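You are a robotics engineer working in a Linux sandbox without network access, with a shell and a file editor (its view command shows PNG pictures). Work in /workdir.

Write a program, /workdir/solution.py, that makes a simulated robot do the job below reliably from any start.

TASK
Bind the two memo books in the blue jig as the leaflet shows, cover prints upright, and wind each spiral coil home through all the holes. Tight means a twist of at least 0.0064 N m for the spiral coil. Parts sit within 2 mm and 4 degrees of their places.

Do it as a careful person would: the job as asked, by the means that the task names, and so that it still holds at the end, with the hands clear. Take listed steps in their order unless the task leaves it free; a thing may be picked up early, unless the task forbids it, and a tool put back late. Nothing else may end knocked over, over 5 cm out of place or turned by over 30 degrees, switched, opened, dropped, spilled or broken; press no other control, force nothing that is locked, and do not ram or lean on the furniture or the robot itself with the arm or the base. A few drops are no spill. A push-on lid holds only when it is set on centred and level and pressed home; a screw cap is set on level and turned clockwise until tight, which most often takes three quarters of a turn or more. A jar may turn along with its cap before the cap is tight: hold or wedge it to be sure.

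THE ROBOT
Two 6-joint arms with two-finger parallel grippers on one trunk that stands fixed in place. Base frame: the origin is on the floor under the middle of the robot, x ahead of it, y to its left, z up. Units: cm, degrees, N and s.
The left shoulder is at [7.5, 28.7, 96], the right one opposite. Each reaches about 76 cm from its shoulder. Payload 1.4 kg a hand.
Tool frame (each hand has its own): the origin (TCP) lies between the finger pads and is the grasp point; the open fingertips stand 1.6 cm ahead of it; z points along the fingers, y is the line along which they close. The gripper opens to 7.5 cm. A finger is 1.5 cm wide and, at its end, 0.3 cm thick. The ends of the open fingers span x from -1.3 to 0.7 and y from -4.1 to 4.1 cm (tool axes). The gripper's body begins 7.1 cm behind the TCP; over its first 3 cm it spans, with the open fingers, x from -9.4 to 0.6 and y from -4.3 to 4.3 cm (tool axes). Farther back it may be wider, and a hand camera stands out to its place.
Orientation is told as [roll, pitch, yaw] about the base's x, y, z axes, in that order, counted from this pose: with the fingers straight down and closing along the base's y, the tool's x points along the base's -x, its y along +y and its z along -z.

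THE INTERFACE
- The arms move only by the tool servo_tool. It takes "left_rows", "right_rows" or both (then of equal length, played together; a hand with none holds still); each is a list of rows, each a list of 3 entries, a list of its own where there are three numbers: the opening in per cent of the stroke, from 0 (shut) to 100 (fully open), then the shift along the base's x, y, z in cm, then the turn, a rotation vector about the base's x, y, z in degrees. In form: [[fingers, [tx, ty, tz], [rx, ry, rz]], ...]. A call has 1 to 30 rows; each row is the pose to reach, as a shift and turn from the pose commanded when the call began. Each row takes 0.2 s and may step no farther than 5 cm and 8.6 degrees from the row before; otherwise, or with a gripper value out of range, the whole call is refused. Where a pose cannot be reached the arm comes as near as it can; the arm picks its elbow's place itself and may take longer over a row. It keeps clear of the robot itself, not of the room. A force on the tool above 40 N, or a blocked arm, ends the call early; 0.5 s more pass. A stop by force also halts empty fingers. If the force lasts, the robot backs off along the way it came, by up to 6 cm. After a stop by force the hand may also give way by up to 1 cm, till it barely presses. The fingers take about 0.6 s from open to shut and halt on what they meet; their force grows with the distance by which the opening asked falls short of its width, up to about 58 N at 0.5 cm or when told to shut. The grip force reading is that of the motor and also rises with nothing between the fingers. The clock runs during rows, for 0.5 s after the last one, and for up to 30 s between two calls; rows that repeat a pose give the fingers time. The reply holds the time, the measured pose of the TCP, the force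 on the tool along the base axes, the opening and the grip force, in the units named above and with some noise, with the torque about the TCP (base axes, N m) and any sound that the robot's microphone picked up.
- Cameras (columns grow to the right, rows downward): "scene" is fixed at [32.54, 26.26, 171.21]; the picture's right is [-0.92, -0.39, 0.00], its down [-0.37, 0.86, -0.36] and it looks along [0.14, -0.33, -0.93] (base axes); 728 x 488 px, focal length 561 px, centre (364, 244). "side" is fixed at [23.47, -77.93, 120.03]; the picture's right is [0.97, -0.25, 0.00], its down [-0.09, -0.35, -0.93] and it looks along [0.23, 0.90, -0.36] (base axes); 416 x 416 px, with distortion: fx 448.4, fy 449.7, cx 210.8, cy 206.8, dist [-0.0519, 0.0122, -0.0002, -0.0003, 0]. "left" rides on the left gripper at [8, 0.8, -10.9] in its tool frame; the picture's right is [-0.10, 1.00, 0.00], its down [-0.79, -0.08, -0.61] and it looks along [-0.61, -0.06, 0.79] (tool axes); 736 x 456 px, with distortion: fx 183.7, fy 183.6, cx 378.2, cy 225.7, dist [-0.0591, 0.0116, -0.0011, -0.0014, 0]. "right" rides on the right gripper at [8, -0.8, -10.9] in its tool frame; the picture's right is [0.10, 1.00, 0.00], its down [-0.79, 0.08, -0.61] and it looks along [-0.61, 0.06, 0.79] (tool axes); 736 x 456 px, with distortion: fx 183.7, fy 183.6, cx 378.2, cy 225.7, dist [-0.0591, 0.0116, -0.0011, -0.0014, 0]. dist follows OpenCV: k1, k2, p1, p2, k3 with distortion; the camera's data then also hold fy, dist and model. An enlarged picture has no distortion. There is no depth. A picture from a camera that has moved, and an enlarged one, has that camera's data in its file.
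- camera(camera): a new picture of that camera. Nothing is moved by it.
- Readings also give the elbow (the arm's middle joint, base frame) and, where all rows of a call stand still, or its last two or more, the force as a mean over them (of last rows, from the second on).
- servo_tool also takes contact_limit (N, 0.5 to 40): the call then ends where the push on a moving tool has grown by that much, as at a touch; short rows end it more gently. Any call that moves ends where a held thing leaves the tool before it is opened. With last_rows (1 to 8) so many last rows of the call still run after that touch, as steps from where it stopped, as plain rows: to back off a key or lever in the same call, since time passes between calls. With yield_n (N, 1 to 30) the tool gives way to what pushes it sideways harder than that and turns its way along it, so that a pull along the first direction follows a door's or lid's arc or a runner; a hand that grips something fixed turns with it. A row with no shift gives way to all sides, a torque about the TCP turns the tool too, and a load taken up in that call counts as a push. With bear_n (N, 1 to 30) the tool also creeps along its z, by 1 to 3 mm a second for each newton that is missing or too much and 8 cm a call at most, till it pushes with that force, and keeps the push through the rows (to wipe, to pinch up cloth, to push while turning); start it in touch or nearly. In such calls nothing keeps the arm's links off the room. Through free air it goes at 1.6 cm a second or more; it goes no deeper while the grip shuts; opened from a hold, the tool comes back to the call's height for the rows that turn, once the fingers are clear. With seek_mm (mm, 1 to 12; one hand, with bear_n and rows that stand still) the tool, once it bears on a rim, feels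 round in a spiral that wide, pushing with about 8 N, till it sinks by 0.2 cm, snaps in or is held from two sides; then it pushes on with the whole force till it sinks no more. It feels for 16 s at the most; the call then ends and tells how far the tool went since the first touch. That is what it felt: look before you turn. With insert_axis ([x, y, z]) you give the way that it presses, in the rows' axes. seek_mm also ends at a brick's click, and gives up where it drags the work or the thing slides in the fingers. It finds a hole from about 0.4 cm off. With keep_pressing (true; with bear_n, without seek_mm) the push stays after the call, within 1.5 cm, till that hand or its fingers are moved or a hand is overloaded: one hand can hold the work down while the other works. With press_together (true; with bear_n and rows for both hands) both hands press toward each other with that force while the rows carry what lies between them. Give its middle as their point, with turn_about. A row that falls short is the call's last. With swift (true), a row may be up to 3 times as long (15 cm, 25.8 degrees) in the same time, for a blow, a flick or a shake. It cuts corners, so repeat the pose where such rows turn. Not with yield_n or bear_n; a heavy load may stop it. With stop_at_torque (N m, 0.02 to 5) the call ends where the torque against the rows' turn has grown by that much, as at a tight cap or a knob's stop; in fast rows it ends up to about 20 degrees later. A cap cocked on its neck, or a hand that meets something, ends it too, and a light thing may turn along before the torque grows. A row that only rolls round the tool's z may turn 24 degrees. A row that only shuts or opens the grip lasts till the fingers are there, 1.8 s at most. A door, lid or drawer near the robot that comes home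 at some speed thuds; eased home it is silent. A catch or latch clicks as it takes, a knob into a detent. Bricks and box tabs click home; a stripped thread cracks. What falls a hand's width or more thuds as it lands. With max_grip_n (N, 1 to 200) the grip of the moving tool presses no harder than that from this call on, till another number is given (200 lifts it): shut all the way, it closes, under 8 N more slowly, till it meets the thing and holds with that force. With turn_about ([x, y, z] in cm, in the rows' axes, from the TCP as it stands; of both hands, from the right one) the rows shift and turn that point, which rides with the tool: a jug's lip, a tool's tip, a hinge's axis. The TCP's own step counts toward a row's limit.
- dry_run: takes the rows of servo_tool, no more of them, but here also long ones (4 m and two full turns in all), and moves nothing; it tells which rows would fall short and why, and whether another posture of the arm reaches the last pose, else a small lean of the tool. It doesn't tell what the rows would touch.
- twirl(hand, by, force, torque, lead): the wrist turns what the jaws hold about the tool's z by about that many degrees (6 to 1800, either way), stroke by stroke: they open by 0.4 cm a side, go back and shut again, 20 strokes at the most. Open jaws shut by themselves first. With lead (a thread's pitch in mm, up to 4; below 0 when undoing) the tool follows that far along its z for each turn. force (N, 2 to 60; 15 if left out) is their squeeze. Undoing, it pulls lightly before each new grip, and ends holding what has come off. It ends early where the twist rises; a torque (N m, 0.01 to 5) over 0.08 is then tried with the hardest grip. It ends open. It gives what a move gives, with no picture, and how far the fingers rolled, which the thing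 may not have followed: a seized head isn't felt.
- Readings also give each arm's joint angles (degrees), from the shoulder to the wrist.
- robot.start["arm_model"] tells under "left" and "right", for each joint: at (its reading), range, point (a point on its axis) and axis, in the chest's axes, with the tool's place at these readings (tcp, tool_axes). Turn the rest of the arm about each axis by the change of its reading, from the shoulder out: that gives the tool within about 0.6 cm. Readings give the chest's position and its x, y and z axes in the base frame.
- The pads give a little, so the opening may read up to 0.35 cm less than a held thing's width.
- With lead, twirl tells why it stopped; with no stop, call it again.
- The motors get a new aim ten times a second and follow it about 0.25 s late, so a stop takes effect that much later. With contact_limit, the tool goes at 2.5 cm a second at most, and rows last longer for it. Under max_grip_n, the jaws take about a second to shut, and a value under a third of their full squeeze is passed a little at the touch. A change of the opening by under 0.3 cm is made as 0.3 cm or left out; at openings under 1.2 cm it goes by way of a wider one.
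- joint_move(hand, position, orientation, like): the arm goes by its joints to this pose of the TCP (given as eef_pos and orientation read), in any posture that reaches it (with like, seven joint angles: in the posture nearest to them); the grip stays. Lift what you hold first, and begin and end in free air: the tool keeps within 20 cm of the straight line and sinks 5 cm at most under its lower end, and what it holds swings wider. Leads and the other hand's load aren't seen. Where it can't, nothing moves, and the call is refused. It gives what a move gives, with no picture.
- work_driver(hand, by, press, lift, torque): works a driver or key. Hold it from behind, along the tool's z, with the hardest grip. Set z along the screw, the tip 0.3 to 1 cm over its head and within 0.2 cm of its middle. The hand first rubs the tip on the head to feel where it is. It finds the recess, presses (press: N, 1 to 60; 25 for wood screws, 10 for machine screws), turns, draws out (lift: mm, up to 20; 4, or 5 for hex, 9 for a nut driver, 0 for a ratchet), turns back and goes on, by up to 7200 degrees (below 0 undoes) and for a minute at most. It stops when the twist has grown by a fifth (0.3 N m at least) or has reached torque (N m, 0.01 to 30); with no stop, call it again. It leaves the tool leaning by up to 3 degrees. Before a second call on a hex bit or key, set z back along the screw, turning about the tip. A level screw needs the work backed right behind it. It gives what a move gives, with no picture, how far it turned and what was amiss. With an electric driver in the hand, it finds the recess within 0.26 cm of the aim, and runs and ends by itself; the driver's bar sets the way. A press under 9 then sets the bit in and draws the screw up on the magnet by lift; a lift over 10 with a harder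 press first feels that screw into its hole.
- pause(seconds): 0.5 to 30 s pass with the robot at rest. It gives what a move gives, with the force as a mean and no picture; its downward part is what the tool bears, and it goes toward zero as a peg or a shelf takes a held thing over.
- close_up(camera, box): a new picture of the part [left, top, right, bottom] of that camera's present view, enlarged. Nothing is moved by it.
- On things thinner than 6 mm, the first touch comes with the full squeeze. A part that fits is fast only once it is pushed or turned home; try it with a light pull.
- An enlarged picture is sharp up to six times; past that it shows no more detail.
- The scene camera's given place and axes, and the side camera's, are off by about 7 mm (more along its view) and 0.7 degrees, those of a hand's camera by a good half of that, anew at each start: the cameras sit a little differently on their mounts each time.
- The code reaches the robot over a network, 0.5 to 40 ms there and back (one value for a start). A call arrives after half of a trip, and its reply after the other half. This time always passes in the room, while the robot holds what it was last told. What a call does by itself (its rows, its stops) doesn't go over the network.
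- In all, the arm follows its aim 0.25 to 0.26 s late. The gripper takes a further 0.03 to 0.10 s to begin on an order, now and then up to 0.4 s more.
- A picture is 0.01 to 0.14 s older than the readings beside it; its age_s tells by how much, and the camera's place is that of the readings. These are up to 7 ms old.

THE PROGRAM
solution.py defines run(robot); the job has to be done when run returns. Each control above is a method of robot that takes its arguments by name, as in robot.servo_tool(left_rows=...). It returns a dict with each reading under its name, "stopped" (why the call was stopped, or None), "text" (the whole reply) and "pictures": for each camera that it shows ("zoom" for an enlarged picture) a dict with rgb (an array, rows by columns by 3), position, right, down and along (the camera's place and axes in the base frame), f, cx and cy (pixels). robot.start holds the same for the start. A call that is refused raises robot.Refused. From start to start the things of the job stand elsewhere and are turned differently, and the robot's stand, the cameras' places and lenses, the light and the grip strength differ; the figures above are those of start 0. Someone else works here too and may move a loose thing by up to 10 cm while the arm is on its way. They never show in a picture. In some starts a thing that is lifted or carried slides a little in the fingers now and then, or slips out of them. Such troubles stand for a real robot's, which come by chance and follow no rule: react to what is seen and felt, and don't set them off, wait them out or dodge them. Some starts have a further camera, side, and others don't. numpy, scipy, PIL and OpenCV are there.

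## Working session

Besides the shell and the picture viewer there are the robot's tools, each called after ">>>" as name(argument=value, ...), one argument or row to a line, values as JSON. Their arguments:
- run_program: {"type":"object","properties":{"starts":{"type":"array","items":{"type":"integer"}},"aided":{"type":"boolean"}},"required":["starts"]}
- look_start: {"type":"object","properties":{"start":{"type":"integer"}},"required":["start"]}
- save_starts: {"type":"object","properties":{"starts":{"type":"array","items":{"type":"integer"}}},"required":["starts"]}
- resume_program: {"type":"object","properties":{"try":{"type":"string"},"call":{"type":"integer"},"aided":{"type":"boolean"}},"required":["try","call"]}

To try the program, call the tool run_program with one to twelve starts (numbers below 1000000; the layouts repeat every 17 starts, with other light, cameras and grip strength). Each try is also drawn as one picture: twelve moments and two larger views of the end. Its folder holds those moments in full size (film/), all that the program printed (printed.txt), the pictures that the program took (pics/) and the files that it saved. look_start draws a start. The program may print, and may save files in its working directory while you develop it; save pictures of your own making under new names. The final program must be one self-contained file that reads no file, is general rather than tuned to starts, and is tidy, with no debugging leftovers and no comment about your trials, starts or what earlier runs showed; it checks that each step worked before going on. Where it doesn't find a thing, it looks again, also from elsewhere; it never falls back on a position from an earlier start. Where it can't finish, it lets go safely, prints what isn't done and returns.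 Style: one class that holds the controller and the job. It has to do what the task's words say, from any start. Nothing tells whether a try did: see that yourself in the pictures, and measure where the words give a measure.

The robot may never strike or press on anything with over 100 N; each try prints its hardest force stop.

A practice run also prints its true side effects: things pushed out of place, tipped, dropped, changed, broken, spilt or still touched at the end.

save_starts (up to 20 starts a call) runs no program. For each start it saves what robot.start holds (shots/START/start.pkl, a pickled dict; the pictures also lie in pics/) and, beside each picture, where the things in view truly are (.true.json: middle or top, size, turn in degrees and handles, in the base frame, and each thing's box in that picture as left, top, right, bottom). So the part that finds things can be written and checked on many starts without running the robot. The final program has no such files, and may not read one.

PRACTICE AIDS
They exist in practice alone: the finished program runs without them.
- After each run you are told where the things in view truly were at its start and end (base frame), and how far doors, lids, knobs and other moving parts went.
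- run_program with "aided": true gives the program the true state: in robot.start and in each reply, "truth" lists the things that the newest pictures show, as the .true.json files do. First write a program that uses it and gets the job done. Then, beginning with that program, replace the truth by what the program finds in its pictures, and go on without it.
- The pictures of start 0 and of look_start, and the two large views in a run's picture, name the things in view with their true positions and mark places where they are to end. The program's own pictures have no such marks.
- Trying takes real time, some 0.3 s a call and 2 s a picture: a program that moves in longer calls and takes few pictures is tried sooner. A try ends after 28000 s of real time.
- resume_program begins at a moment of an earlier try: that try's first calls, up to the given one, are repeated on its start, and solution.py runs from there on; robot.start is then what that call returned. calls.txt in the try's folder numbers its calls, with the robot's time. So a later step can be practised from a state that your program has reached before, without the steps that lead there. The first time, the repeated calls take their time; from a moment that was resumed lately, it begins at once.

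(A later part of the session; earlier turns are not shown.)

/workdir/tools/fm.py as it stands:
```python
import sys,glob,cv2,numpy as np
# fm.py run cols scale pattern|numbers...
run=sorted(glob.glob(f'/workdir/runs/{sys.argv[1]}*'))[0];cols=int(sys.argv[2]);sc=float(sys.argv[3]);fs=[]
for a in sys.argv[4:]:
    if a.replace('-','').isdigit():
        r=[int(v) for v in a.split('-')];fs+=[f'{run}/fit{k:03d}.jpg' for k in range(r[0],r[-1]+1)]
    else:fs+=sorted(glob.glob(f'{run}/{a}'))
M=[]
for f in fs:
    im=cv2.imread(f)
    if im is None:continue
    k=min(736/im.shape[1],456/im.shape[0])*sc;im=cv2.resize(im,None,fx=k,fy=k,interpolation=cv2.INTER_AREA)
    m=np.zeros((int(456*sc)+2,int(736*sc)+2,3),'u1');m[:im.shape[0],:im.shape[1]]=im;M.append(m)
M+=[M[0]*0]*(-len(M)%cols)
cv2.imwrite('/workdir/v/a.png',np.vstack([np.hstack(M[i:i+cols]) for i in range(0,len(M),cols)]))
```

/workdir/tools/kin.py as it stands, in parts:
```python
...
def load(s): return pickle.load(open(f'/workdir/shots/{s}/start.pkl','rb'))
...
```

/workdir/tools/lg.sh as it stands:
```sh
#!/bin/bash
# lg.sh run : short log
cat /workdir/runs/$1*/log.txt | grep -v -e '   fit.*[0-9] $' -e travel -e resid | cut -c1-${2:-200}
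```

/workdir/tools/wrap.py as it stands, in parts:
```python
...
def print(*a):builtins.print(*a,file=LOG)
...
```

>>> run_program(
  starts=[1,3],
)

```text
start 1: the program ran to its end; ended at 662 s after 364 calls; force stops 0; side effects: none; picture: runs/042_start1/film.png
truly, at the start (base frame, cm): back board middle [42.8, 25.0, 78.4], turned -96.0 degrees; squared block middle [39.3, 25.4, 78.4], turned -96.0 degrees; ruled block middle [35.7, 25.8, 78.4], turned -96.0 degrees; front cover middle [32.1, 26.2, 78.4], turned -96.0 degrees; back board middle [40.2, -16.8, 78.4], turned -93.0 degrees; squared block middle [36.6, -16.7, 78.4], turned -93.0 degrees; ruled block middle [33.0, -16.5, 78.4], turned -93.0 degrees; front cover middle [29.4, -16.3, 78.4], turned -93.0 degrees; spiral coil middle [36.4, 12.4, 80.1], turned -113.0 degrees; spiral coil middle [33.3, 5.0, 80.1], turned -113.0 degrees; peg board middle [34.8, 8.7, 76.1], turned -113.0 degrees; sheet rack middle [34.8, -16.6, 75.3], turned -93.0 degrees; sheet rack middle [37.5, 25.6, 75.3], turned -96.0 degrees; leaflet middle [66.7, -4.8, 87.3], turned -87.0 degrees
truly, at the end (base frame, cm): back board middle [52.4, 12.0, 79.3], turned -90.0 degrees; squared block middle [52.1, 12.0, 79.4], turned -90.0 degrees; ruled block middle [51.7, 12.0, 79.5], turned -90.0 degrees; front cover middle [32.6, 26.3, 78.4], turned -97.0 degrees; back board middle [52.4, -2.5, 79.3], turned -90.0 degrees; squared block middle [52.1, -3.4, 79.4], turned -90.0 degrees; ruled block middle [51.7, -3.4, 79.5], turned -90.0 degrees; front cover middle [29.6, -16.3, 78.4], turned -93.0 degrees; spiral coil middle [36.4, 12.4, 80.1], turned -113.0 degrees; spiral coil middle [33.3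, 5.0, 80.1], turned -113.0 degrees; sheet rack middle [35.0, -16.6, 75.3], turned -93.0 degrees; sheet rack middle [38.0, 25.6, 75.3], turned -97.0 degrees; peg board middle [34.8, 8.7, 76.1], turned -113.0 degrees; leaflet middle [66.7, -4.8, 87.3], turned -87.0 degrees; parts bin middle [12.0, 59.0, 109.3], turned 0.0 degrees
call 240 TROUBLE a sheet of the right book isn't in its seat
call 280 TROUBLE a sheet of the right book isn't in its seat
call 320 TROUBLE a sheet of the right book isn't in its seat
call 360 TROUBLE a sheet of the right book isn't in its seat
FAILED a sheet of the right book isn't in its seat

start 3: the program ran to its end; ended at 767 s after 391 calls; force stops 0; side effects: none; picture: runs/042_start3/film.png
truly, at the start (base frame, cm): back board middle [43.8, 23.6, 78.4], turned -103.0 degrees; squared block middle [40.3, 24.5, 78.4], turned -103.0 degrees; ruled block middle [36.8, 25.3, 78.4], turned -103.0 degrees; front cover middle [33.3, 26.1, 78.4], turned -103.0 degrees; back board middle [45.8, -8.8, 78.4], turned -63.0 degrees; squared block middle [42.6, -10.5, 78.4], turned -63.0 degrees; ruled block middle [39.4, -12.1, 78.4], turned -63.0 degrees; front cover middle [36.2, -13.8, 78.4], turned -63.0 degrees; spiral coil middle [36.0, 10.2, 80.1], turned -119.0 degrees; spiral coil middle [32.2, 3.2, 80.1], turned -119.0 degrees; sheet rack middle [38.5, 24.8, 75.3], turned -103.0 degrees; peg board middle [34.1, 6.7, 76.1], turned -119.0 degrees; type galley middle [41.5, -65.5, 74.4], turned -90.0 degrees; sheet rack middle [41.0, -11.3, 75.3], turned -63.0 degrees; leaflet middle [70.2, 13.4, 87.3], turned -89.0 degrees
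truly, at the end (base frame, cm): back board middle [52.4, 17.0, 79.3], turned -90.0 degrees; squared block middle [52.1, 17.0, 79.4], turned -90.0 degrees; ruled block middle [51.7, 17.0, 79.5], turned -90.0 degrees; front cover middle [51.4, 17.0, 79.6], turned -90.0 degrees; back board middle [52.4, 1.6, 79.4], turned -90.0 degrees; squared block middle [52.1, 1.7, 79.4], turned -90.0 degrees; ruled block middle [51.7, 1.7, 79.5], turned -90.0 degrees; front cover middle [51.5, 1.7, 80.1], turned -90.0 degrees; spiral coil middle [36.0, 10.2, 80.1], turned -119.0 degrees; spiral coil middle [32.2, 3.2, 80.1], turned -119.0 degrees; sheet rack middle [38.6, 24.8, 75.3], turned -103.0 degrees; sheet rack middle [41.1, -11.3, 75.3], turned -63.0 degrees; peg board middle [34.1, 6.7, 76.1], turned -119.0 degrees; leaflet middle [70.2, 13.4, 87.3], turned -89.0 degrees; parts bin middle [12.0, 64.0, 109.3], turned 0.0 degrees
call 279 TROUBLE a sheet of the right book isn't in its seat
call 315 TROUBLE a sheet of the right book isn't in its seat
call 351 TROUBLE a sheet of the right book isn't in its seat
call 387 TROUBLE a sheet of the right book isn't in its seat
FAILED a sheet of the right book isn't in its seat
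```

```bash
cd /workdir; tools/lg.sh 042_start1 150 | grep -v "^==" | sed -n 1,90p
```

```text
   seek jig 0.81 51.0 5.6 0
   seek left rack 0.71 39.12 26.11 0
   seek right rack 0.7 35.62 -16.21 -9
   seek peg board 0.88 35.63 8.97 -27
   plan left 0 0.02 (-14, (28, 1, np.float64(3.5851475750534725)))
   width 0.06 held [-0.19 -0.06  0.07 -0.19  0.51  0.47]
   down [ -0.09   0.2   -0.01  -0.04 -28.28   0.13] floor 0.1
   pressed [-0.32 -0.52  2.54] [-6.9, 2.6, 1.5] 0.0
   error left 0 [ 0.02 -0.05]
   plan right 0 0.0 (-14, (28, 1, np.float64(4.452566395730873)))
   width 0.08 held [-0.17 -0.06 -0.13 -0.12  0.39  0.07]
   down [  0.04   0.2    1.45   1.15 -28.75  -0.84] floor 0.1
   fit37 r jig [ 0.07 -0.01  0.1  -0.12 -0.19  0.13] sd [0.02 0.02 0.08 0.29 0.26 0.09] share 0.25 surprise 2 BAD
   pressed [-0.07 -0.04  3.26] [2.7, 4.1, -0.1] 0.0
   error right 0 [ 0.18 -0.03]
   pressed [-0.26 -0.39  2.77] [5.4, 3.4, -1.5] 0.0
   error right 0 [ 0.13 -0.03]
   plan left 1 0.02 (-14, (28, 1, np.float64(5.236668113984813)))
   width 0.34 held [ 0.13 -0.02 -0.13 -0.23 -0.22  0.18]
   down [ -0.15   0.01   0.06  -0.62 -28.28   0.11] floor 0.19
   pressed [-0.47 -0.45  2.59] [-6.5, 2.7, 1.9] 0.0
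   error left 1 [-0.04 -0.02]
   plan right 1 0.0 (-14, (28, 1, np.float64(5.870652485616844)))
   width 0.34 held [-0.16 -0.16 -0.1  -0.48  0.61 -0.35]
   down [ -0.08  -0.02  -0.08  -0.2  -28.62  -0.11] floor 0.19
   fit64 r jig [ 0.04 -0.02  0.04  0.03 -0.14 -0.04] sd [0.02 0.02 0.08 0.28 0.27 0.1 ] share 0.21 surprise 0 BAD
   pressed [-0.25 -0.3   2.85] [5.5, 3.5, -1.9] 0.0
   error right 1 [0.03 0.01]
   plan left 2 0.01 (-14, (28, 1, np.float64(4.627443024074012)))
   width 0.34 held [-0.12 -0.11  0.01 -0.26  0.17 -0.25]
   fit74 r jig [ 0.01 -0.   -0.03 -0.12  0.18 -0.07] sd [0.09 0.07 0.1  0.3  0.71 0.29] share 0.28 surprise 1 BAD
   down [ -0.14   0.06   0.15  -0.12 -28.27   0.11] floor 0.31
   pressed [-0.45 -0.53  2.75] [-5.0, 2.2, 0.9] 0.0
   error left 2 [-0.07  0.1 ]
   plan right 2 0.01 (-14, (28, 1, np.float64(5.771747639762637)))
   width 0.34 held [-0.17 -0.06 -0.07 -0.24  0.59 -0.08]
   down [ -0.01  -0.16   0.1   -0.41 -28.5   -0.46] floor 0.31
   pressed [-0.25 -0.39  2.86] [5.6, 3.8, -0.9] 0.0
   fit93 r jig [ 0.02 -0.14 -0.33 -0.22  0.25 -0.13] sd [0.07 0.05 0.07 0.23 0.56 0.22] share 0.23 surprise 1 BAD
   fit94 r right sheet [-0.38 -0.37  0.05 -0.   -0.49  0.48] sd [0.96 0.42 0.32 1.32 2.07 3.38] share 0.41 surprise 6 BAD
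   fit95 r right sheet [-0.32 -0.35  0.04  0.21 -1.04  0.82] sd [0.93 0.41 0.31 1.33 2.12 3.34] share 0.41 surprise 2 BAD
   fit97 l right sheet [ 0.   -0.1   0.01 -0.23 -0.62  0.83] sd [1.66 1.48 0.57 1.12 1.47 2.99] share 0.40 surprise 6 BAD
   fit98 l right sheet [-0.03 -0.06  0.01 -0.23 -0.95  0.99] sd [1.69 1.51 0.58 1.11 1.43 3.02] share 0.39 surprise 1 BAD
   error right 2 9.0
   pressed [-0.31 -0.24  2.92] [5.1, 4.0, -1.4] 0.0
   fit100 r jig [ 0.04 -0.28 -0.47 -0.39  0.3  -0.22] sd [0.06 0.05 0.07 0.23 0.52 0.21] share 0.25 surprise 1 BAD
   fit101 r right sheet [-0.3  -0.49 -0.06 -0.17 -0.41  0.3 ] sd [0.98 0.43 0.33 1.32 2.06 3.4 ] share 0.39 surprise 5 BAD
   fit102 r right sheet [-0.25 -0.46 -0.07  0.02 -0.91  0.59] sd [0.96 0.42 0.32 1.33 2.1  3.37] share 0.39 surprise 1 BAD
   fit104 l right sheet [-0.   -0.11  0.01 -0.26 -0.66  0.83] sd [1.67 1.5  0.58 1.1  1.43 3.  ] share 0.42 surprise 6 BAD
   fit105 l right sheet [-0.05 -0.07  0.04 -0.4  -1.15  1.02] sd [1.63 1.46 0.56 1.13 1.48 2.91] share 0.43 surprise 1 BAD
   error right 2 9.0
   pressed [-0.3  -0.34  3.  ] [4.6, 3.5, -0.5] 0.0
   fit107 r jig [ 0.07 -0.3  -0.5  -0.45  0.29 -0.16] sd [0.06 0.05 0.07 0.24 0.52 0.22] share 0.25 surprise 1 BAD
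   fit108 r right sheet [-0.23 -0.5  -0.09 -0.26 -0.37  0.19] sd [0.97 0.43 0.33 1.3  2.02 3.37] share 0.42 surprise 4 BAD
   fit109 r right sheet [-0.19 -0.48 -0.1  -0.13 -0.78  0.41] sd [0.96 0.42 0.32 1.31 2.05 3.35] share 0.41 surprise 1 BAD
   fit111 l right sheet [ 0.02 -0.17 -0.04  0.22 -0.25  0.77] sd [1.69 1.51 0.58 1.1  1.43 3.02] share 0.41 surprise 5 BAD
   fit112 l right sheet [-0.04 -0.11  0.04 -0.26 -1.02  1.  ] sd [1.65 1.47 0.56 1.12 1.48 2.93] share 0.42 surprise 1 BAD
   error right 2 9.0
   pressed [-0.29 -0.22  3.  ] [4.8, 3.4, -0.7] 0.0
   fit114 r jig [ 0.02 -0.3  -0.54 -0.46  0.34 -0.17] sd [0.07 0.05 0.07 0.24 0.53 0.22] share 0.24 surprise 1 BAD
   fit115 r right sheet [-0.25 -0.5  -0.14 -0.3  -0.31  0.2 ] sd [0.96 0.43 0.33 1.29 2.02 3.34] share 0.42 surprise 4 BAD
   fit116 r right sheet [-0.21 -0.48 -0.15 -0.16 -0.75  0.43] sd [0.94 0.42 0.32 1.29 2.05 3.3 ] share 0.42 surprise 1 BAD
   fit118 l right sheet [ 0.02 -0.17 -0.04  0.19 -0.24  0.78] sd [1.68 1.51 0.58 1.1  1.43 3.02] share 0.42 surprise 5 BAD
   fit119 l right sheet [-0.03 -0.11  0.02 -0.19 -0.87  0.98] sd [1.68 1.5  0.58 1.11 1.45 2.99] share 0.44 surprise 1 BAD
   error right 2 9.0
   TROUBLE a sheet of the right book isn't in its seat
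   pressed [-0.32 -0.3   2.96] [2.6, 2.9, -0.9] 0.0
   fit121 r jig [ 0.07 -0.36 -0.61 -0.58  0.31 -0.16] sd [0.06 0.05 0.07 0.24 0.51 0.22] share 0.25 surprise 2 BAD
   fit122 r right sheet [-0.21 -0.55 -0.17 -0.39 -0.3   0.13] sd [0.97 0.43 0.34 1.3  2.03 3.35] share 0.39 surprise 3 BAD
   fit123 r right sheet [-0.17 -0.54 -0.18 -0.28 -0.7   0.34] sd [0.96 0.42 0.33 1.31 2.05 3.33] share 0.39 surprise 1 BAD
   fit125 l right sheet [ 0.06 -0.2   0.04  0.58  0.16  0.73] sd [1.71 1.53 0.59 1.1  1.42 3.09] share 0.41 surprise 6 BAD
   fit126 l right sheet [-0.02 -0.13  0.16 -0.08 -0.74  0.99] sd [1.72 1.54 0.59 1.09 1.4  3.09] share 0.40 surprise 1 BAD
   error right 2 9.0
   pressed [-0.3  -0.32  2.9 ] [6.1, 2.9, -0.3] 0.0
   fit128 r jig [ 0.05 -0.38 -0.63 -0.64  0.33 -0.21] sd [0.06 0.05 0.07 0.23 0.55 0.21] share 0.24 surprise 2 BAD
   fit129 r right sheet [-0.21 -0.56 -0.2  -0.43 -0.3   0.12] sd [0.97 0.43 0.33 1.3  2.03 3.36] share 0.41 surprise 3 BAD
   fit130 r right sheet [-0.18 -0.54 -0.21 -0.32 -0.71  0.33] sd [0.95 0.42 0.33 1.31 2.06 3.32] share 0.40 surprise 1 BAD
   fit132 l right sheet [ 0.06 -0.19  0.04  0.57  0.22  0.7 ] sd [1.71 1.53 0.58 1.1  1.43 3.1 ] share 0.45 surprise 6 BAD
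   fit133 l right sheet [ 0.05 -0.18  0.04  0.72  0.28  0.83] sd [1.72 1.54 0.59 1.1  1.43 3.11] share 0.44 surprise 1 BAD
   error right 2 9.0
   pressed [-0.29 -0.27  2.87] [4.7, 3.6, -1.2] 0.0
   fit135 r jig [ 0.04 -0.4  -0.67 -0.72  0.35 -0.18] sd [0.06 0.05 0.07 0.23 0.51 0.21] share 0.26 surprise 3 BAD
   fit136 r right sheet [-0.22 -0.59 -0.23 -0.5  -0.27  0.13] sd [0.99 0.44 0.34 1.31 2.02 3.4 ] share 0.40 surprise 4 BAD
   fit137 r right sheet [-0.17 -0.57 -0.24 -0.39 -0.63  0.35] sd [0.98 0.44 0.34 1.33 2.05 3.41] share 0.40 surprise 1 BAD
   fit139 l right sheet [ 0.06 -0.2   0.05  0.52  0.22  0.7 ] sd [1.71 1.53 0.58 1.1  1.43 3.1 ] share 0.46 surprise 6 BAD
   fit140 l right sheet [ 0.05 -0.18  0.05  0.67  0.28  0.82] sd [1.72 1.53 0.59 1.09 1.42 3.11] share 0.46 surprise 1 BAD
   error right 2 9.0
   pressed [-0.31 -0.19  2.88] [3.8, 3.4, -1.3] 0.0
   fit142 r jig [-0.01 -0.44 -0.73 -0.74  0.41 -0.17] sd [0.06 0.05 0.07 0.23 0.51 0.21] share 0.25 surprise 2 BAD
   fit143 r right sheet [-0.24 -0.62 -0.29 -0.53 -0.21  0.14] sd [0.99 0.44 0.35 1.34 2.06 3.42] share 0.40 surprise 4 BAD
```

```bash
cd /workdir; tools/lg.sh 042_start3 150 | grep -v "^==" | sed -n 1,70p
```

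```text
   seek jig 0.75 49.4 9.6 0
   seek left rack 0.71 40.22 25.4 -9
   seek right rack 0.73 42.28 -11.71 27
   seek peg board 0.88 35.17 6.33 -27
   plan left 0 0.01 (-14, (28, 1, np.float64(3.101509372968188)))
   width 0.09 held [-0.17  0.09 -0.01 -0.12  0.16  0.13]
   down [  0.1    0.02   0.06  -0.19 -28.88  -0.15] floor 0.1
   pressed [-0.07 -0.7   2.98] [-4.8, 1.2, 2.2] 0.0
   error left 0 [0.06 0.02]
   plan right 0 0.0 (-14, (28, 1, np.float64(3.3172293016278345)))
   width 0.06 held [-0.08  0.05 -0.04  0.31  0.12 -0.13]
   down [ -0.05   0.08  -0.05  -0.   -28.59   0.05] floor 0.1
   pressed [ 0.11 -0.67  2.72] [4.8, 4.3, -1.0] 0.0
   error right 0 [ 0.03 -0.1 ]
   plan left 1 0.01 (-14, (28, 1, np.float64(4.3880766922902925)))
   width 0.35 held [-0.16 -0.01 -0.06 -0.02  0.4   0.12]
   down [  0.09   0.06   0.08  -0.17 -28.97  -0.13] floor 0.19
   pressed [-0.14 -0.59  2.92] [-5.9, 1.0, 1.8] 0.0
   error left 1 [-0.04 -0.03]
   plan right 1 0.0 (-14, (28, 1, np.float64(4.2495611862667815)))
   width 0.35 held [-0.07  0.02 -0.13  0.09  0.2  -0.25]
   down [ -0.01   0.11  -0.05  -0.07 -28.78  -0.19] floor 0.19
   pressed [-0.15 -0.3   3.06] [5.0, 4.4, -0.4] 0.0
   error right 1 [ 0.03 -0.03]
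   plan left 2 0.0 (-14, (28, 1, np.float64(4.137532358371397)))
   width 0.32 held [-0.16  0.03  0.08  0.01  0.24 -0.11]
   down [  0.11  -0.04   0.29  -0.21 -28.9   -0.17] floor 0.31
   pressed [-0.19 -0.57  3.06] [-2.9, 1.3, 1.9] 0.0
   error left 2 [-0.03 -0.11]
   plan right 2 0.0 (-14, (28, 1, np.float64(4.925338244691419)))
   width 0.35 held [-0.04  0.14  0.03  0.23  0.08 -0.21]
   down [  0.06   0.08   0.18   0.07 -29.02   0.16] floor 0.31
   pressed [-0.11 -0.38  3.1 ] [6.1, 3.9, -0.5] 0.0
   error right 2 [-0.07 -0.05]
   plan left 3 0.0 (-14, (28, 1, np.float64(4.244221697199885)))
   width 0.06 held [-0.04 -0.05 -0.07  0.03  0.05 -0.33]
   fit94 l left load [-0.01  0.02 -0.03 -0.39  0.36  0.25] sd [0.12 0.87 1.07 4.15 0.63 0.65] share 0.27 surprise 1 BAD
   down [  0.05  -0.22   0.6   -0.54 -29.21  -0.51] floor 0.62
   pressed [-0.02 -0.68  2.91] [-6.0, 0.9, 2.1] 0.0
   error left 3 [ 0.05 -0.03]
   plan right 3 0.02 (-14, (28, 1, np.float64(4.6778056226754945)))
   width 0.06 held [-0.14  0.11 -0.06  0.26  0.47 -0.12]
   down [ -0.04   0.15   0.65  -0.2  -28.91   0.26] floor 0.62
   pressed [ 0.09 -0.6   2.88] [5.8, 3.9, -1.8] 0.0
   error right 3 [0.14 0.46]
   pressed [-0.03 -0.43  2.51] [6.2, 5.3, -1.0] 0.0
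   error right 3 [0.13 0.45]
   pressed [-0.02 -0.66  2.46] [6.2, 4.1, -1.8] 0.0
   error right 3 [0.14 0.46]
   pressed [-0.04 -0.57  2.53] [5.1, 3.6, -0.9] 0.0
   error right 3 [0.13 0.45]
   TROUBLE a sheet of the right book isn't in its seat
   pressed [-0.14 -0.2   3.05] [4.4, 4.4, -0.6] 0.0
   error right 3 [0.13 0.46]
   pressed [-0.14 -0.34  2.49] [6.1, 3.7, -1.2] 0.0
   error right 3 [0.14 0.46]
   pressed [-0.12 -0.5   2.49] [6.2, 4.4, -0.8] 0.0
   error right 3 [0.14 0.46]
   pressed [-0.08 -0.27  2.55] [4.8, 5.1, -1.2] 0.0
   error right 3 [0.13 0.45]
   TROUBLE a sheet of the right book isn't in its seat
   pressed [-0.02 -0.37  2.95] [4.7, 3.6, -1.0] 0.0
   error right 3 [0.13 0.44]
   pressed [-0.01 -0.65  2.46] [5.6, 4.5, -1.4] 0.0
   error right 3 [0.14 0.45]
   pressed [-0.03 -0.6   2.49] [6.6, 4.4, -2.1] 0.0
   error right 3 [0.13 0.44]
   pressed [-0.   -0.5   2.49] [6.0, 5.2, -1.9] 0.0
   error right 3 [0.13 0.45]
   TROUBLE a sheet of the right book isn't in its seat
```

```bash
cd /workdir; grep -n -A14 "plan right 3" runs/042_start3/log.txt | cut -c1-140 | head -5; grep -E "^==|fit1(0[0-9]|1[0-9]) " runs/042_start3/log.txt | tail -32 | cut -c1-140;  grep -A26 "plan right 0" runs/042_start1/log.txt | cut -c1-150
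```

```text
230:   plan right 3 0.02 (-14, (28, 1, np.float64(4.6778056226754945)))
231-   travel right room 2.86 need 2.0 0 0 q [ 19.28  22.09 104.17  58.43  60.86 -95.5 ]
232-   fit100 r right rack [-0.03  0.25 -0.11  0.53 -0.19  0.09] sd [0.01 0.02 0.03 0.2  0.12 0.08] share 0.69 surprise 2 
233-   fit101 r right rack [ 0.11 -0.02  0.01  0.1  -0.21 -0.03] sd [0.01 0.02 0.02 0.17 0.11 0.08] share 0.67 surprise 2 
234-== closing right call 234 t=405.7
   fit107 l jig [-0.01  0.   -0.    0.11  0.16  0.04] sd [0.08 0.05 0.08 0.26 0.45 0.25] share 0.33 surprise 1 
   fit108 l right load [-0.    0.04 -0.06 -0.66 -0.22  0.05] sd [0.21 0.28 0.26 0.51 0.43 0.4 ] share 0.89 surprise 1 
== over right call 242 t=415.6
== down right call 245 t=421.1
== laid right call 247 t=425.7
   fit109 r jig [-0.06  0.16  0.17 -0.03 -0.14  0.11] sd [0.01 0.01 0.06 0.21 0.22 0.06] share 0.59 surprise 5 
== pressed right call 253 t=436.2
   fit110 r jig [ 0.21 -0.28 -0.23 -0.22  0.34 -0.46] sd [0.05 0.04 0.06 0.19 0.58 0.18] share 0.36 surprise 2 
   fit111 r right sheet [-0.17  0.03  0.45  1.01 -0.3   0.69] sd [0.56 0.24 0.18 0.71 1.33 1.93] share 0.83 surprise 24 
   fit112 r jig [-0.03  0.16  0.31  0.08 -0.27  0.17] sd [0.01 0.02 0.06 0.2  0.22 0.06] share 0.60 surprise 1 
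== pressed right call 261 t=456.8
   fit113 r jig [ 0.15 -0.22 -0.22 -0.19  0.36 -0.37] sd [0.06 0.04 0.06 0.19 0.56 0.18] share 0.35 surprise 1 
   fit114 r right sheet [-0.16  0.02  0.43  1.13 -0.18  0.64] sd [0.6  0.26 0.19 0.76 1.41 2.06] share 0.82 surprise 23 
   fit115 r jig [-0.06  0.18  0.3   0.05 -0.21  0.2 ] sd [0.01 0.02 0.07 0.22 0.22 0.06] share 0.60 surprise 1 
== pressed right call 269 t=477.5
   fit116 r jig [ 0.15 -0.24 -0.25 -0.21  0.33 -0.42] sd [0.05 0.04 0.06 0.19 0.58 0.18] share 0.35 surprise 1 
   fit117 r right sheet [-0.16  0.03  0.43  1.17 -0.18  0.67] sd [0.58 0.25 0.18 0.74 1.39 2.  ] share 0.82 surprise 24 
   fit118 r jig [-0.02  0.23  0.31  0.12 -0.28  0.21] sd [0.01 0.02 0.07 0.22 0.22 0.06] share 0.60 surprise 1 
== pressed right call 277 t=498.2
   fit119 r jig [ 0.17 -0.25 -0.24 -0.18  0.36 -0.42] sd [0.05 0.04 0.06 0.19 0.55 0.18] share 0.34 surprise 1 
== pressed right call 289 t=522.6
== pressed right call 297 t=543.3
== pressed right call 305 t=563.8
== pressed right call 313 t=584.5
== pressed right call 325 t=609.0
== pressed right call 333 t=629.5
== pressed right call 341 t=650.0
== pressed right call 349 t=670.5
== pressed right call 361 t=694.9
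== pressed right call 369 t=715.6
== pressed right call 377 t=736.1
== pressed right call 385 t=756.8
   plan right 0 0.0 (-14, (28, 1, np.float64(4.452566395730873)))
   travel right room 2.86 need 2.0 0 0 q [ 15.32  20.53 106.45  43.93  65.91 -72.59]
   fit28 r right rack [-0.16  0.33 -0.05  0.6  -0.93 -0.05] sd [0.01 0.01 0.02 0.15 0.12 0.07] share 0.67 surprise 5 
   fit29 r right rack [-0.02  0.06  0.    0.08 -0.09 -0.04] sd [0.01 0.01 0.02 0.13 0.1  0.07] share 0.68 surprise 1 
== closing right call 65 t=110.2
   width 0.08 held [-0.17 -0.06 -0.13 -0.12  0.39  0.07]
== lifted right call 67 t=114.5
   travel right room 1.5 need 1.35 0 0 q [ 30.51  37.61  79.66  36.04  74.45 -62.11]
   fit30 r jig [-0.19  0.1   0.4  -0.06 -0.52 -0.29] sd [0.01 0.02 0.05 0.21 0.2  0.07] share 0.56 surprise 6 
   fit31 l jig [-0.03 -0.03  0.04  0.15  0.27  0.03] sd [0.06 0.04 0.06 0.22 0.39 0.2 ] share 0.61 surprise 2 
   fit32 l right load [-0.01 -0.17 -0.08  0.52 -0.07  0.26] sd [0.27 0.37 0.36 0.92 0.72 0.53] share 0.96 surprise 1 
   fit33 r jig [-0.02  0.03  0.01 -0.06 -0.17 -0.01] sd [0.02 0.02 0.05 0.24 0.19 0.08] share 0.54 surprise 1 
   fit34 r right load [ 0.01  0.11  0.01 -0.41 -0.07 -0.44] sd [0.08 0.45 0.8  2.81 0.53 0.26] share 0.93 surprise 1 
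   fit35 l jig [-0.08 -0.09 -0.01  0.16  0.26 -0.07] sd [0.06 0.04 0.06 0.22 0.38 0.2 ] share 0.56 surprise 2 
   fit36 l right load [-0.03 -0.04 -0.06 -0.23 -0.47  0.09] sd [0.24 0.32 0.29 0.55 0.48 0.45] share 0.93 surprise 2 
== over right call 73 t=119.3
   down [  0.04   0.2    1.45   1.15 -28.75  -0.84] floor 0.1
== down right call 76 t=124.9
== laid right call 78 t=129.6
   travel right room 1.51 need 1.4 0 0 q [ 30.17  40.81  78.37  34.15  74.28 -63.35]
   fit37 r jig [ 0.07 -0.01  0.1  -0.12 -0.19  0.13] sd [0.02 0.02 0.08 0.29 0.26 0.09] share 0.25 surprise 2 BAD
   pressed [-0.07 -0.04  3.26] [2.7, 4.1, -0.1] 0.0
== pressed right call 84 t=139.7
   travel right room 3.12 need 1.89 0 0 q [ 35.74 -13.   113.4   41.94  87.99  -8.01]
   fit38 r jig [ 0.02 -0.08 -0.18 -0.21  0.47 -0.25] sd [0.06 0.05 0.06 0.22 0.42 0.21] share 0.38 surprise 2 
   fit39 r right sheet [-0.02  0.19 -0.05 -0.12 -0.1   0.05] sd [1.34 0.71 0.46 1.34 2.13 3.62] share 0.62 surprise 1 
   error right 0 [ 0.18 -0.03]
```

```bash
cd /workdir; python3 tools/fm.py 042_start1 3 0.72 37-39 42 93-94; cp v/a.png v/b.png; python3 tools/fm.py 042_start3 3 0.72 109 111-112; python3 -c "
import cv2,numpy as np
cv2.imwrite('v/a.png',np.vstack([cv2.imread('v/b.png'),cv2.imread('v/a.png')]))"
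```

```text
(no output)
```

View /workdir/v/a.png

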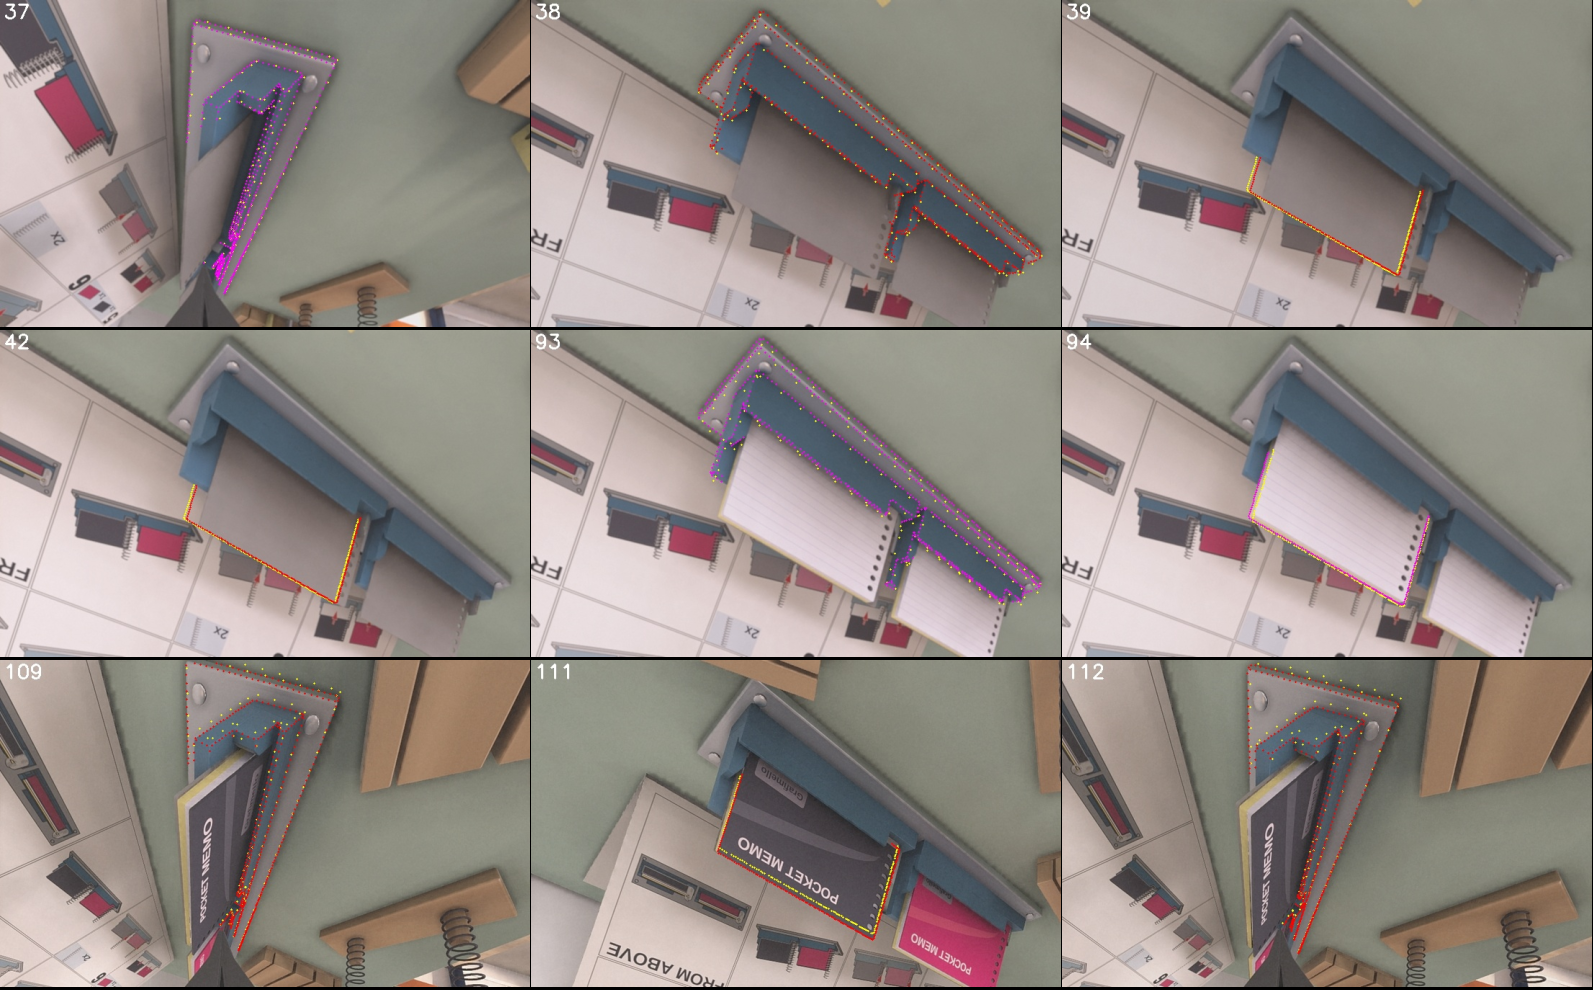

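```bash
cd /workdir; ls runs/042_start3/pics | grep png | sed -n '/^24[0-9]/p;/^25[0-9]/p' | tr '\n' ' '; python3 - <<'E'
import cv2,numpy as np,glob
M=[]
for f in ('250','258'):
    g=sorted(glob.glob(f'runs/042_start3/pics/{f}_*.png'))
    if not g: continue
    im=cv2.imread(g[0]);print(im.shape)
    h,w=im.shape[:2]
    im=((im/255.)**.7*255).astype('u1')
    M.append(cv2.resize(im[int(.15*h):int(.65*h),int(.28*w):int(.62*w)],(650,600),interpolation=cv2.INTER_CUBIC))
cv2.imwrite('v/a.png',np.hstack(M))
E
```

```text
240_zoom.png 246_zoom.png 247_zoom.png 249_zoom.png 250_zoom.png (454, 736, 3)
```

View /workdir/v/a.png

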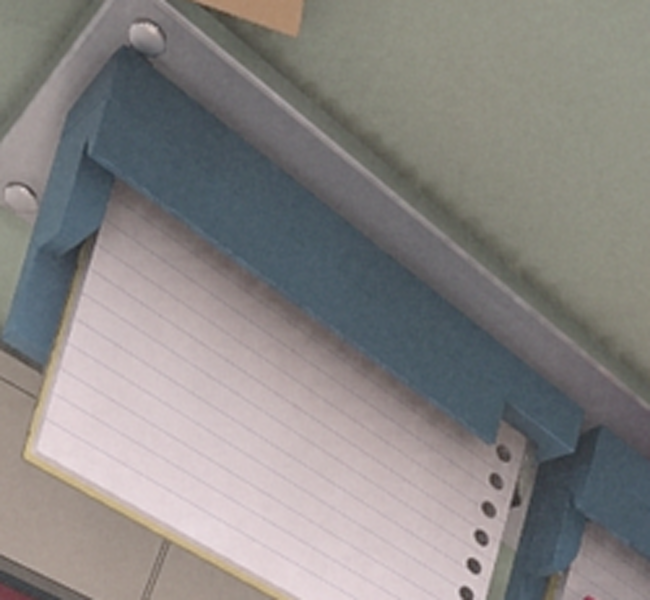

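```bash
cd /workdir; python3 - <<'E'
import cv2,numpy as np,glob
M=[]
for f in ('109','112','115'):
    im=cv2.imread(f'runs/042_start3/fit{f}.jpg');h,w=im.shape[:2]
    M.append(cv2.resize(im[int(.15*h):int(.6*h),int(.3*w):int(.6*w)],(500,460),interpolation=cv2.INTER_CUBIC))
cv2.imwrite('v/a.png',np.hstack(M))
E
```

```text
(no output)
```

View /workdir/v/a.png

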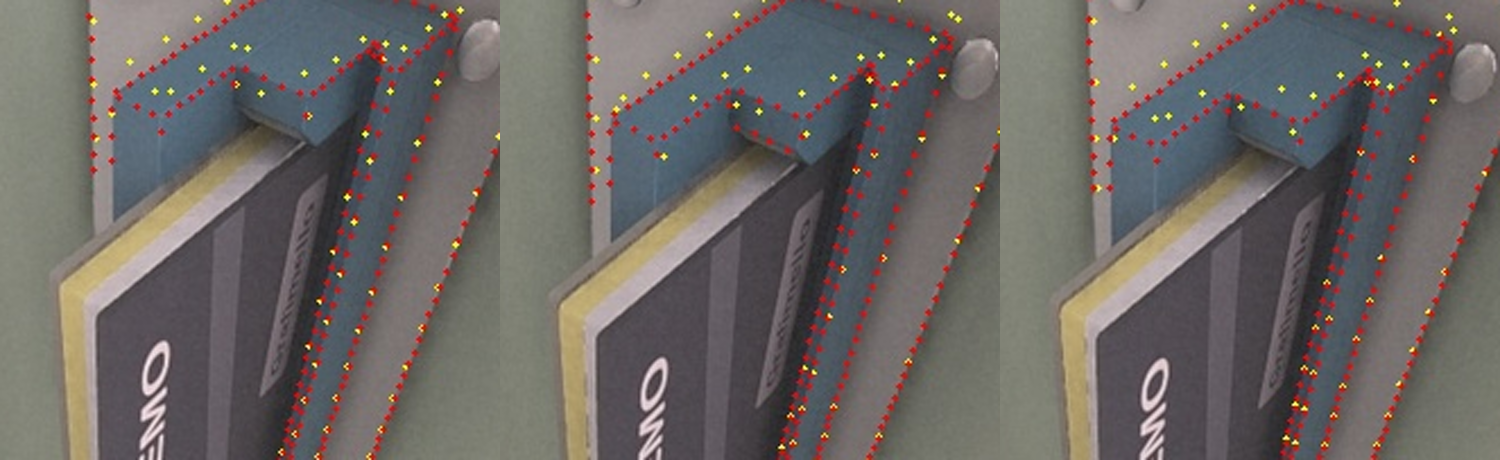

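```bash
cd /workdir; df -h . | tail -1; du -sh runs; python3 - <<'E'
import json,glob
for f in sorted(glob.glob('runs/042_start1/pics/*.json'))[:400]:
    if f.endswith('true.json'):continue
    d=json.load(open(f))
    print(f.split('/')[-1][:3],end=' ')
print();print(d)
E
grep -c . runs/042_start1/calls.txt; sed -n 84,88p runs/042_start1/calls.txt
```

```text
/dev/vda        252G  6.6G   75G   9% /
5.2G	runs
000 000 000 000 002 003 005 006 009 010 012 015 017 020 021 023 026 028 031 032 036 037 043 045 052 053 055 056 065 072 076 079 086 087 089 090 100 107 110 117 120 123 130 131 133 134 144 150 154 156 162 163 165 166 178 184 187 189 196 197 199 200 201 202 210 215 219 221 227 228 230 231 243 248 249 253 258 259 262 268 269 272 278 279 286 292 293 296 302 303 306 311 312 316 321 322 330 335 336 339 345 346 349 354 355 358 364 365 372 378 379 382 387 388 391 397 398 401 406 407 
{'position': [22.38, 29.01, 105.01], 'right': [0.7143, 0.6985, 0.0414], 'down': [0.1793, -0.24, 0.9541], 'along': [0.6764, -0.6741, -0.2968], 'f': 1045.9, 'cx': 415.4, 'cy': 531.3, 'age_s': 0.096}
364
84 139.7 s servo_tool
85 144.6 s servo_tool
86 144.7 s close_up
87 145.9 s servo_tool
88 150.9 s servo_tool
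```

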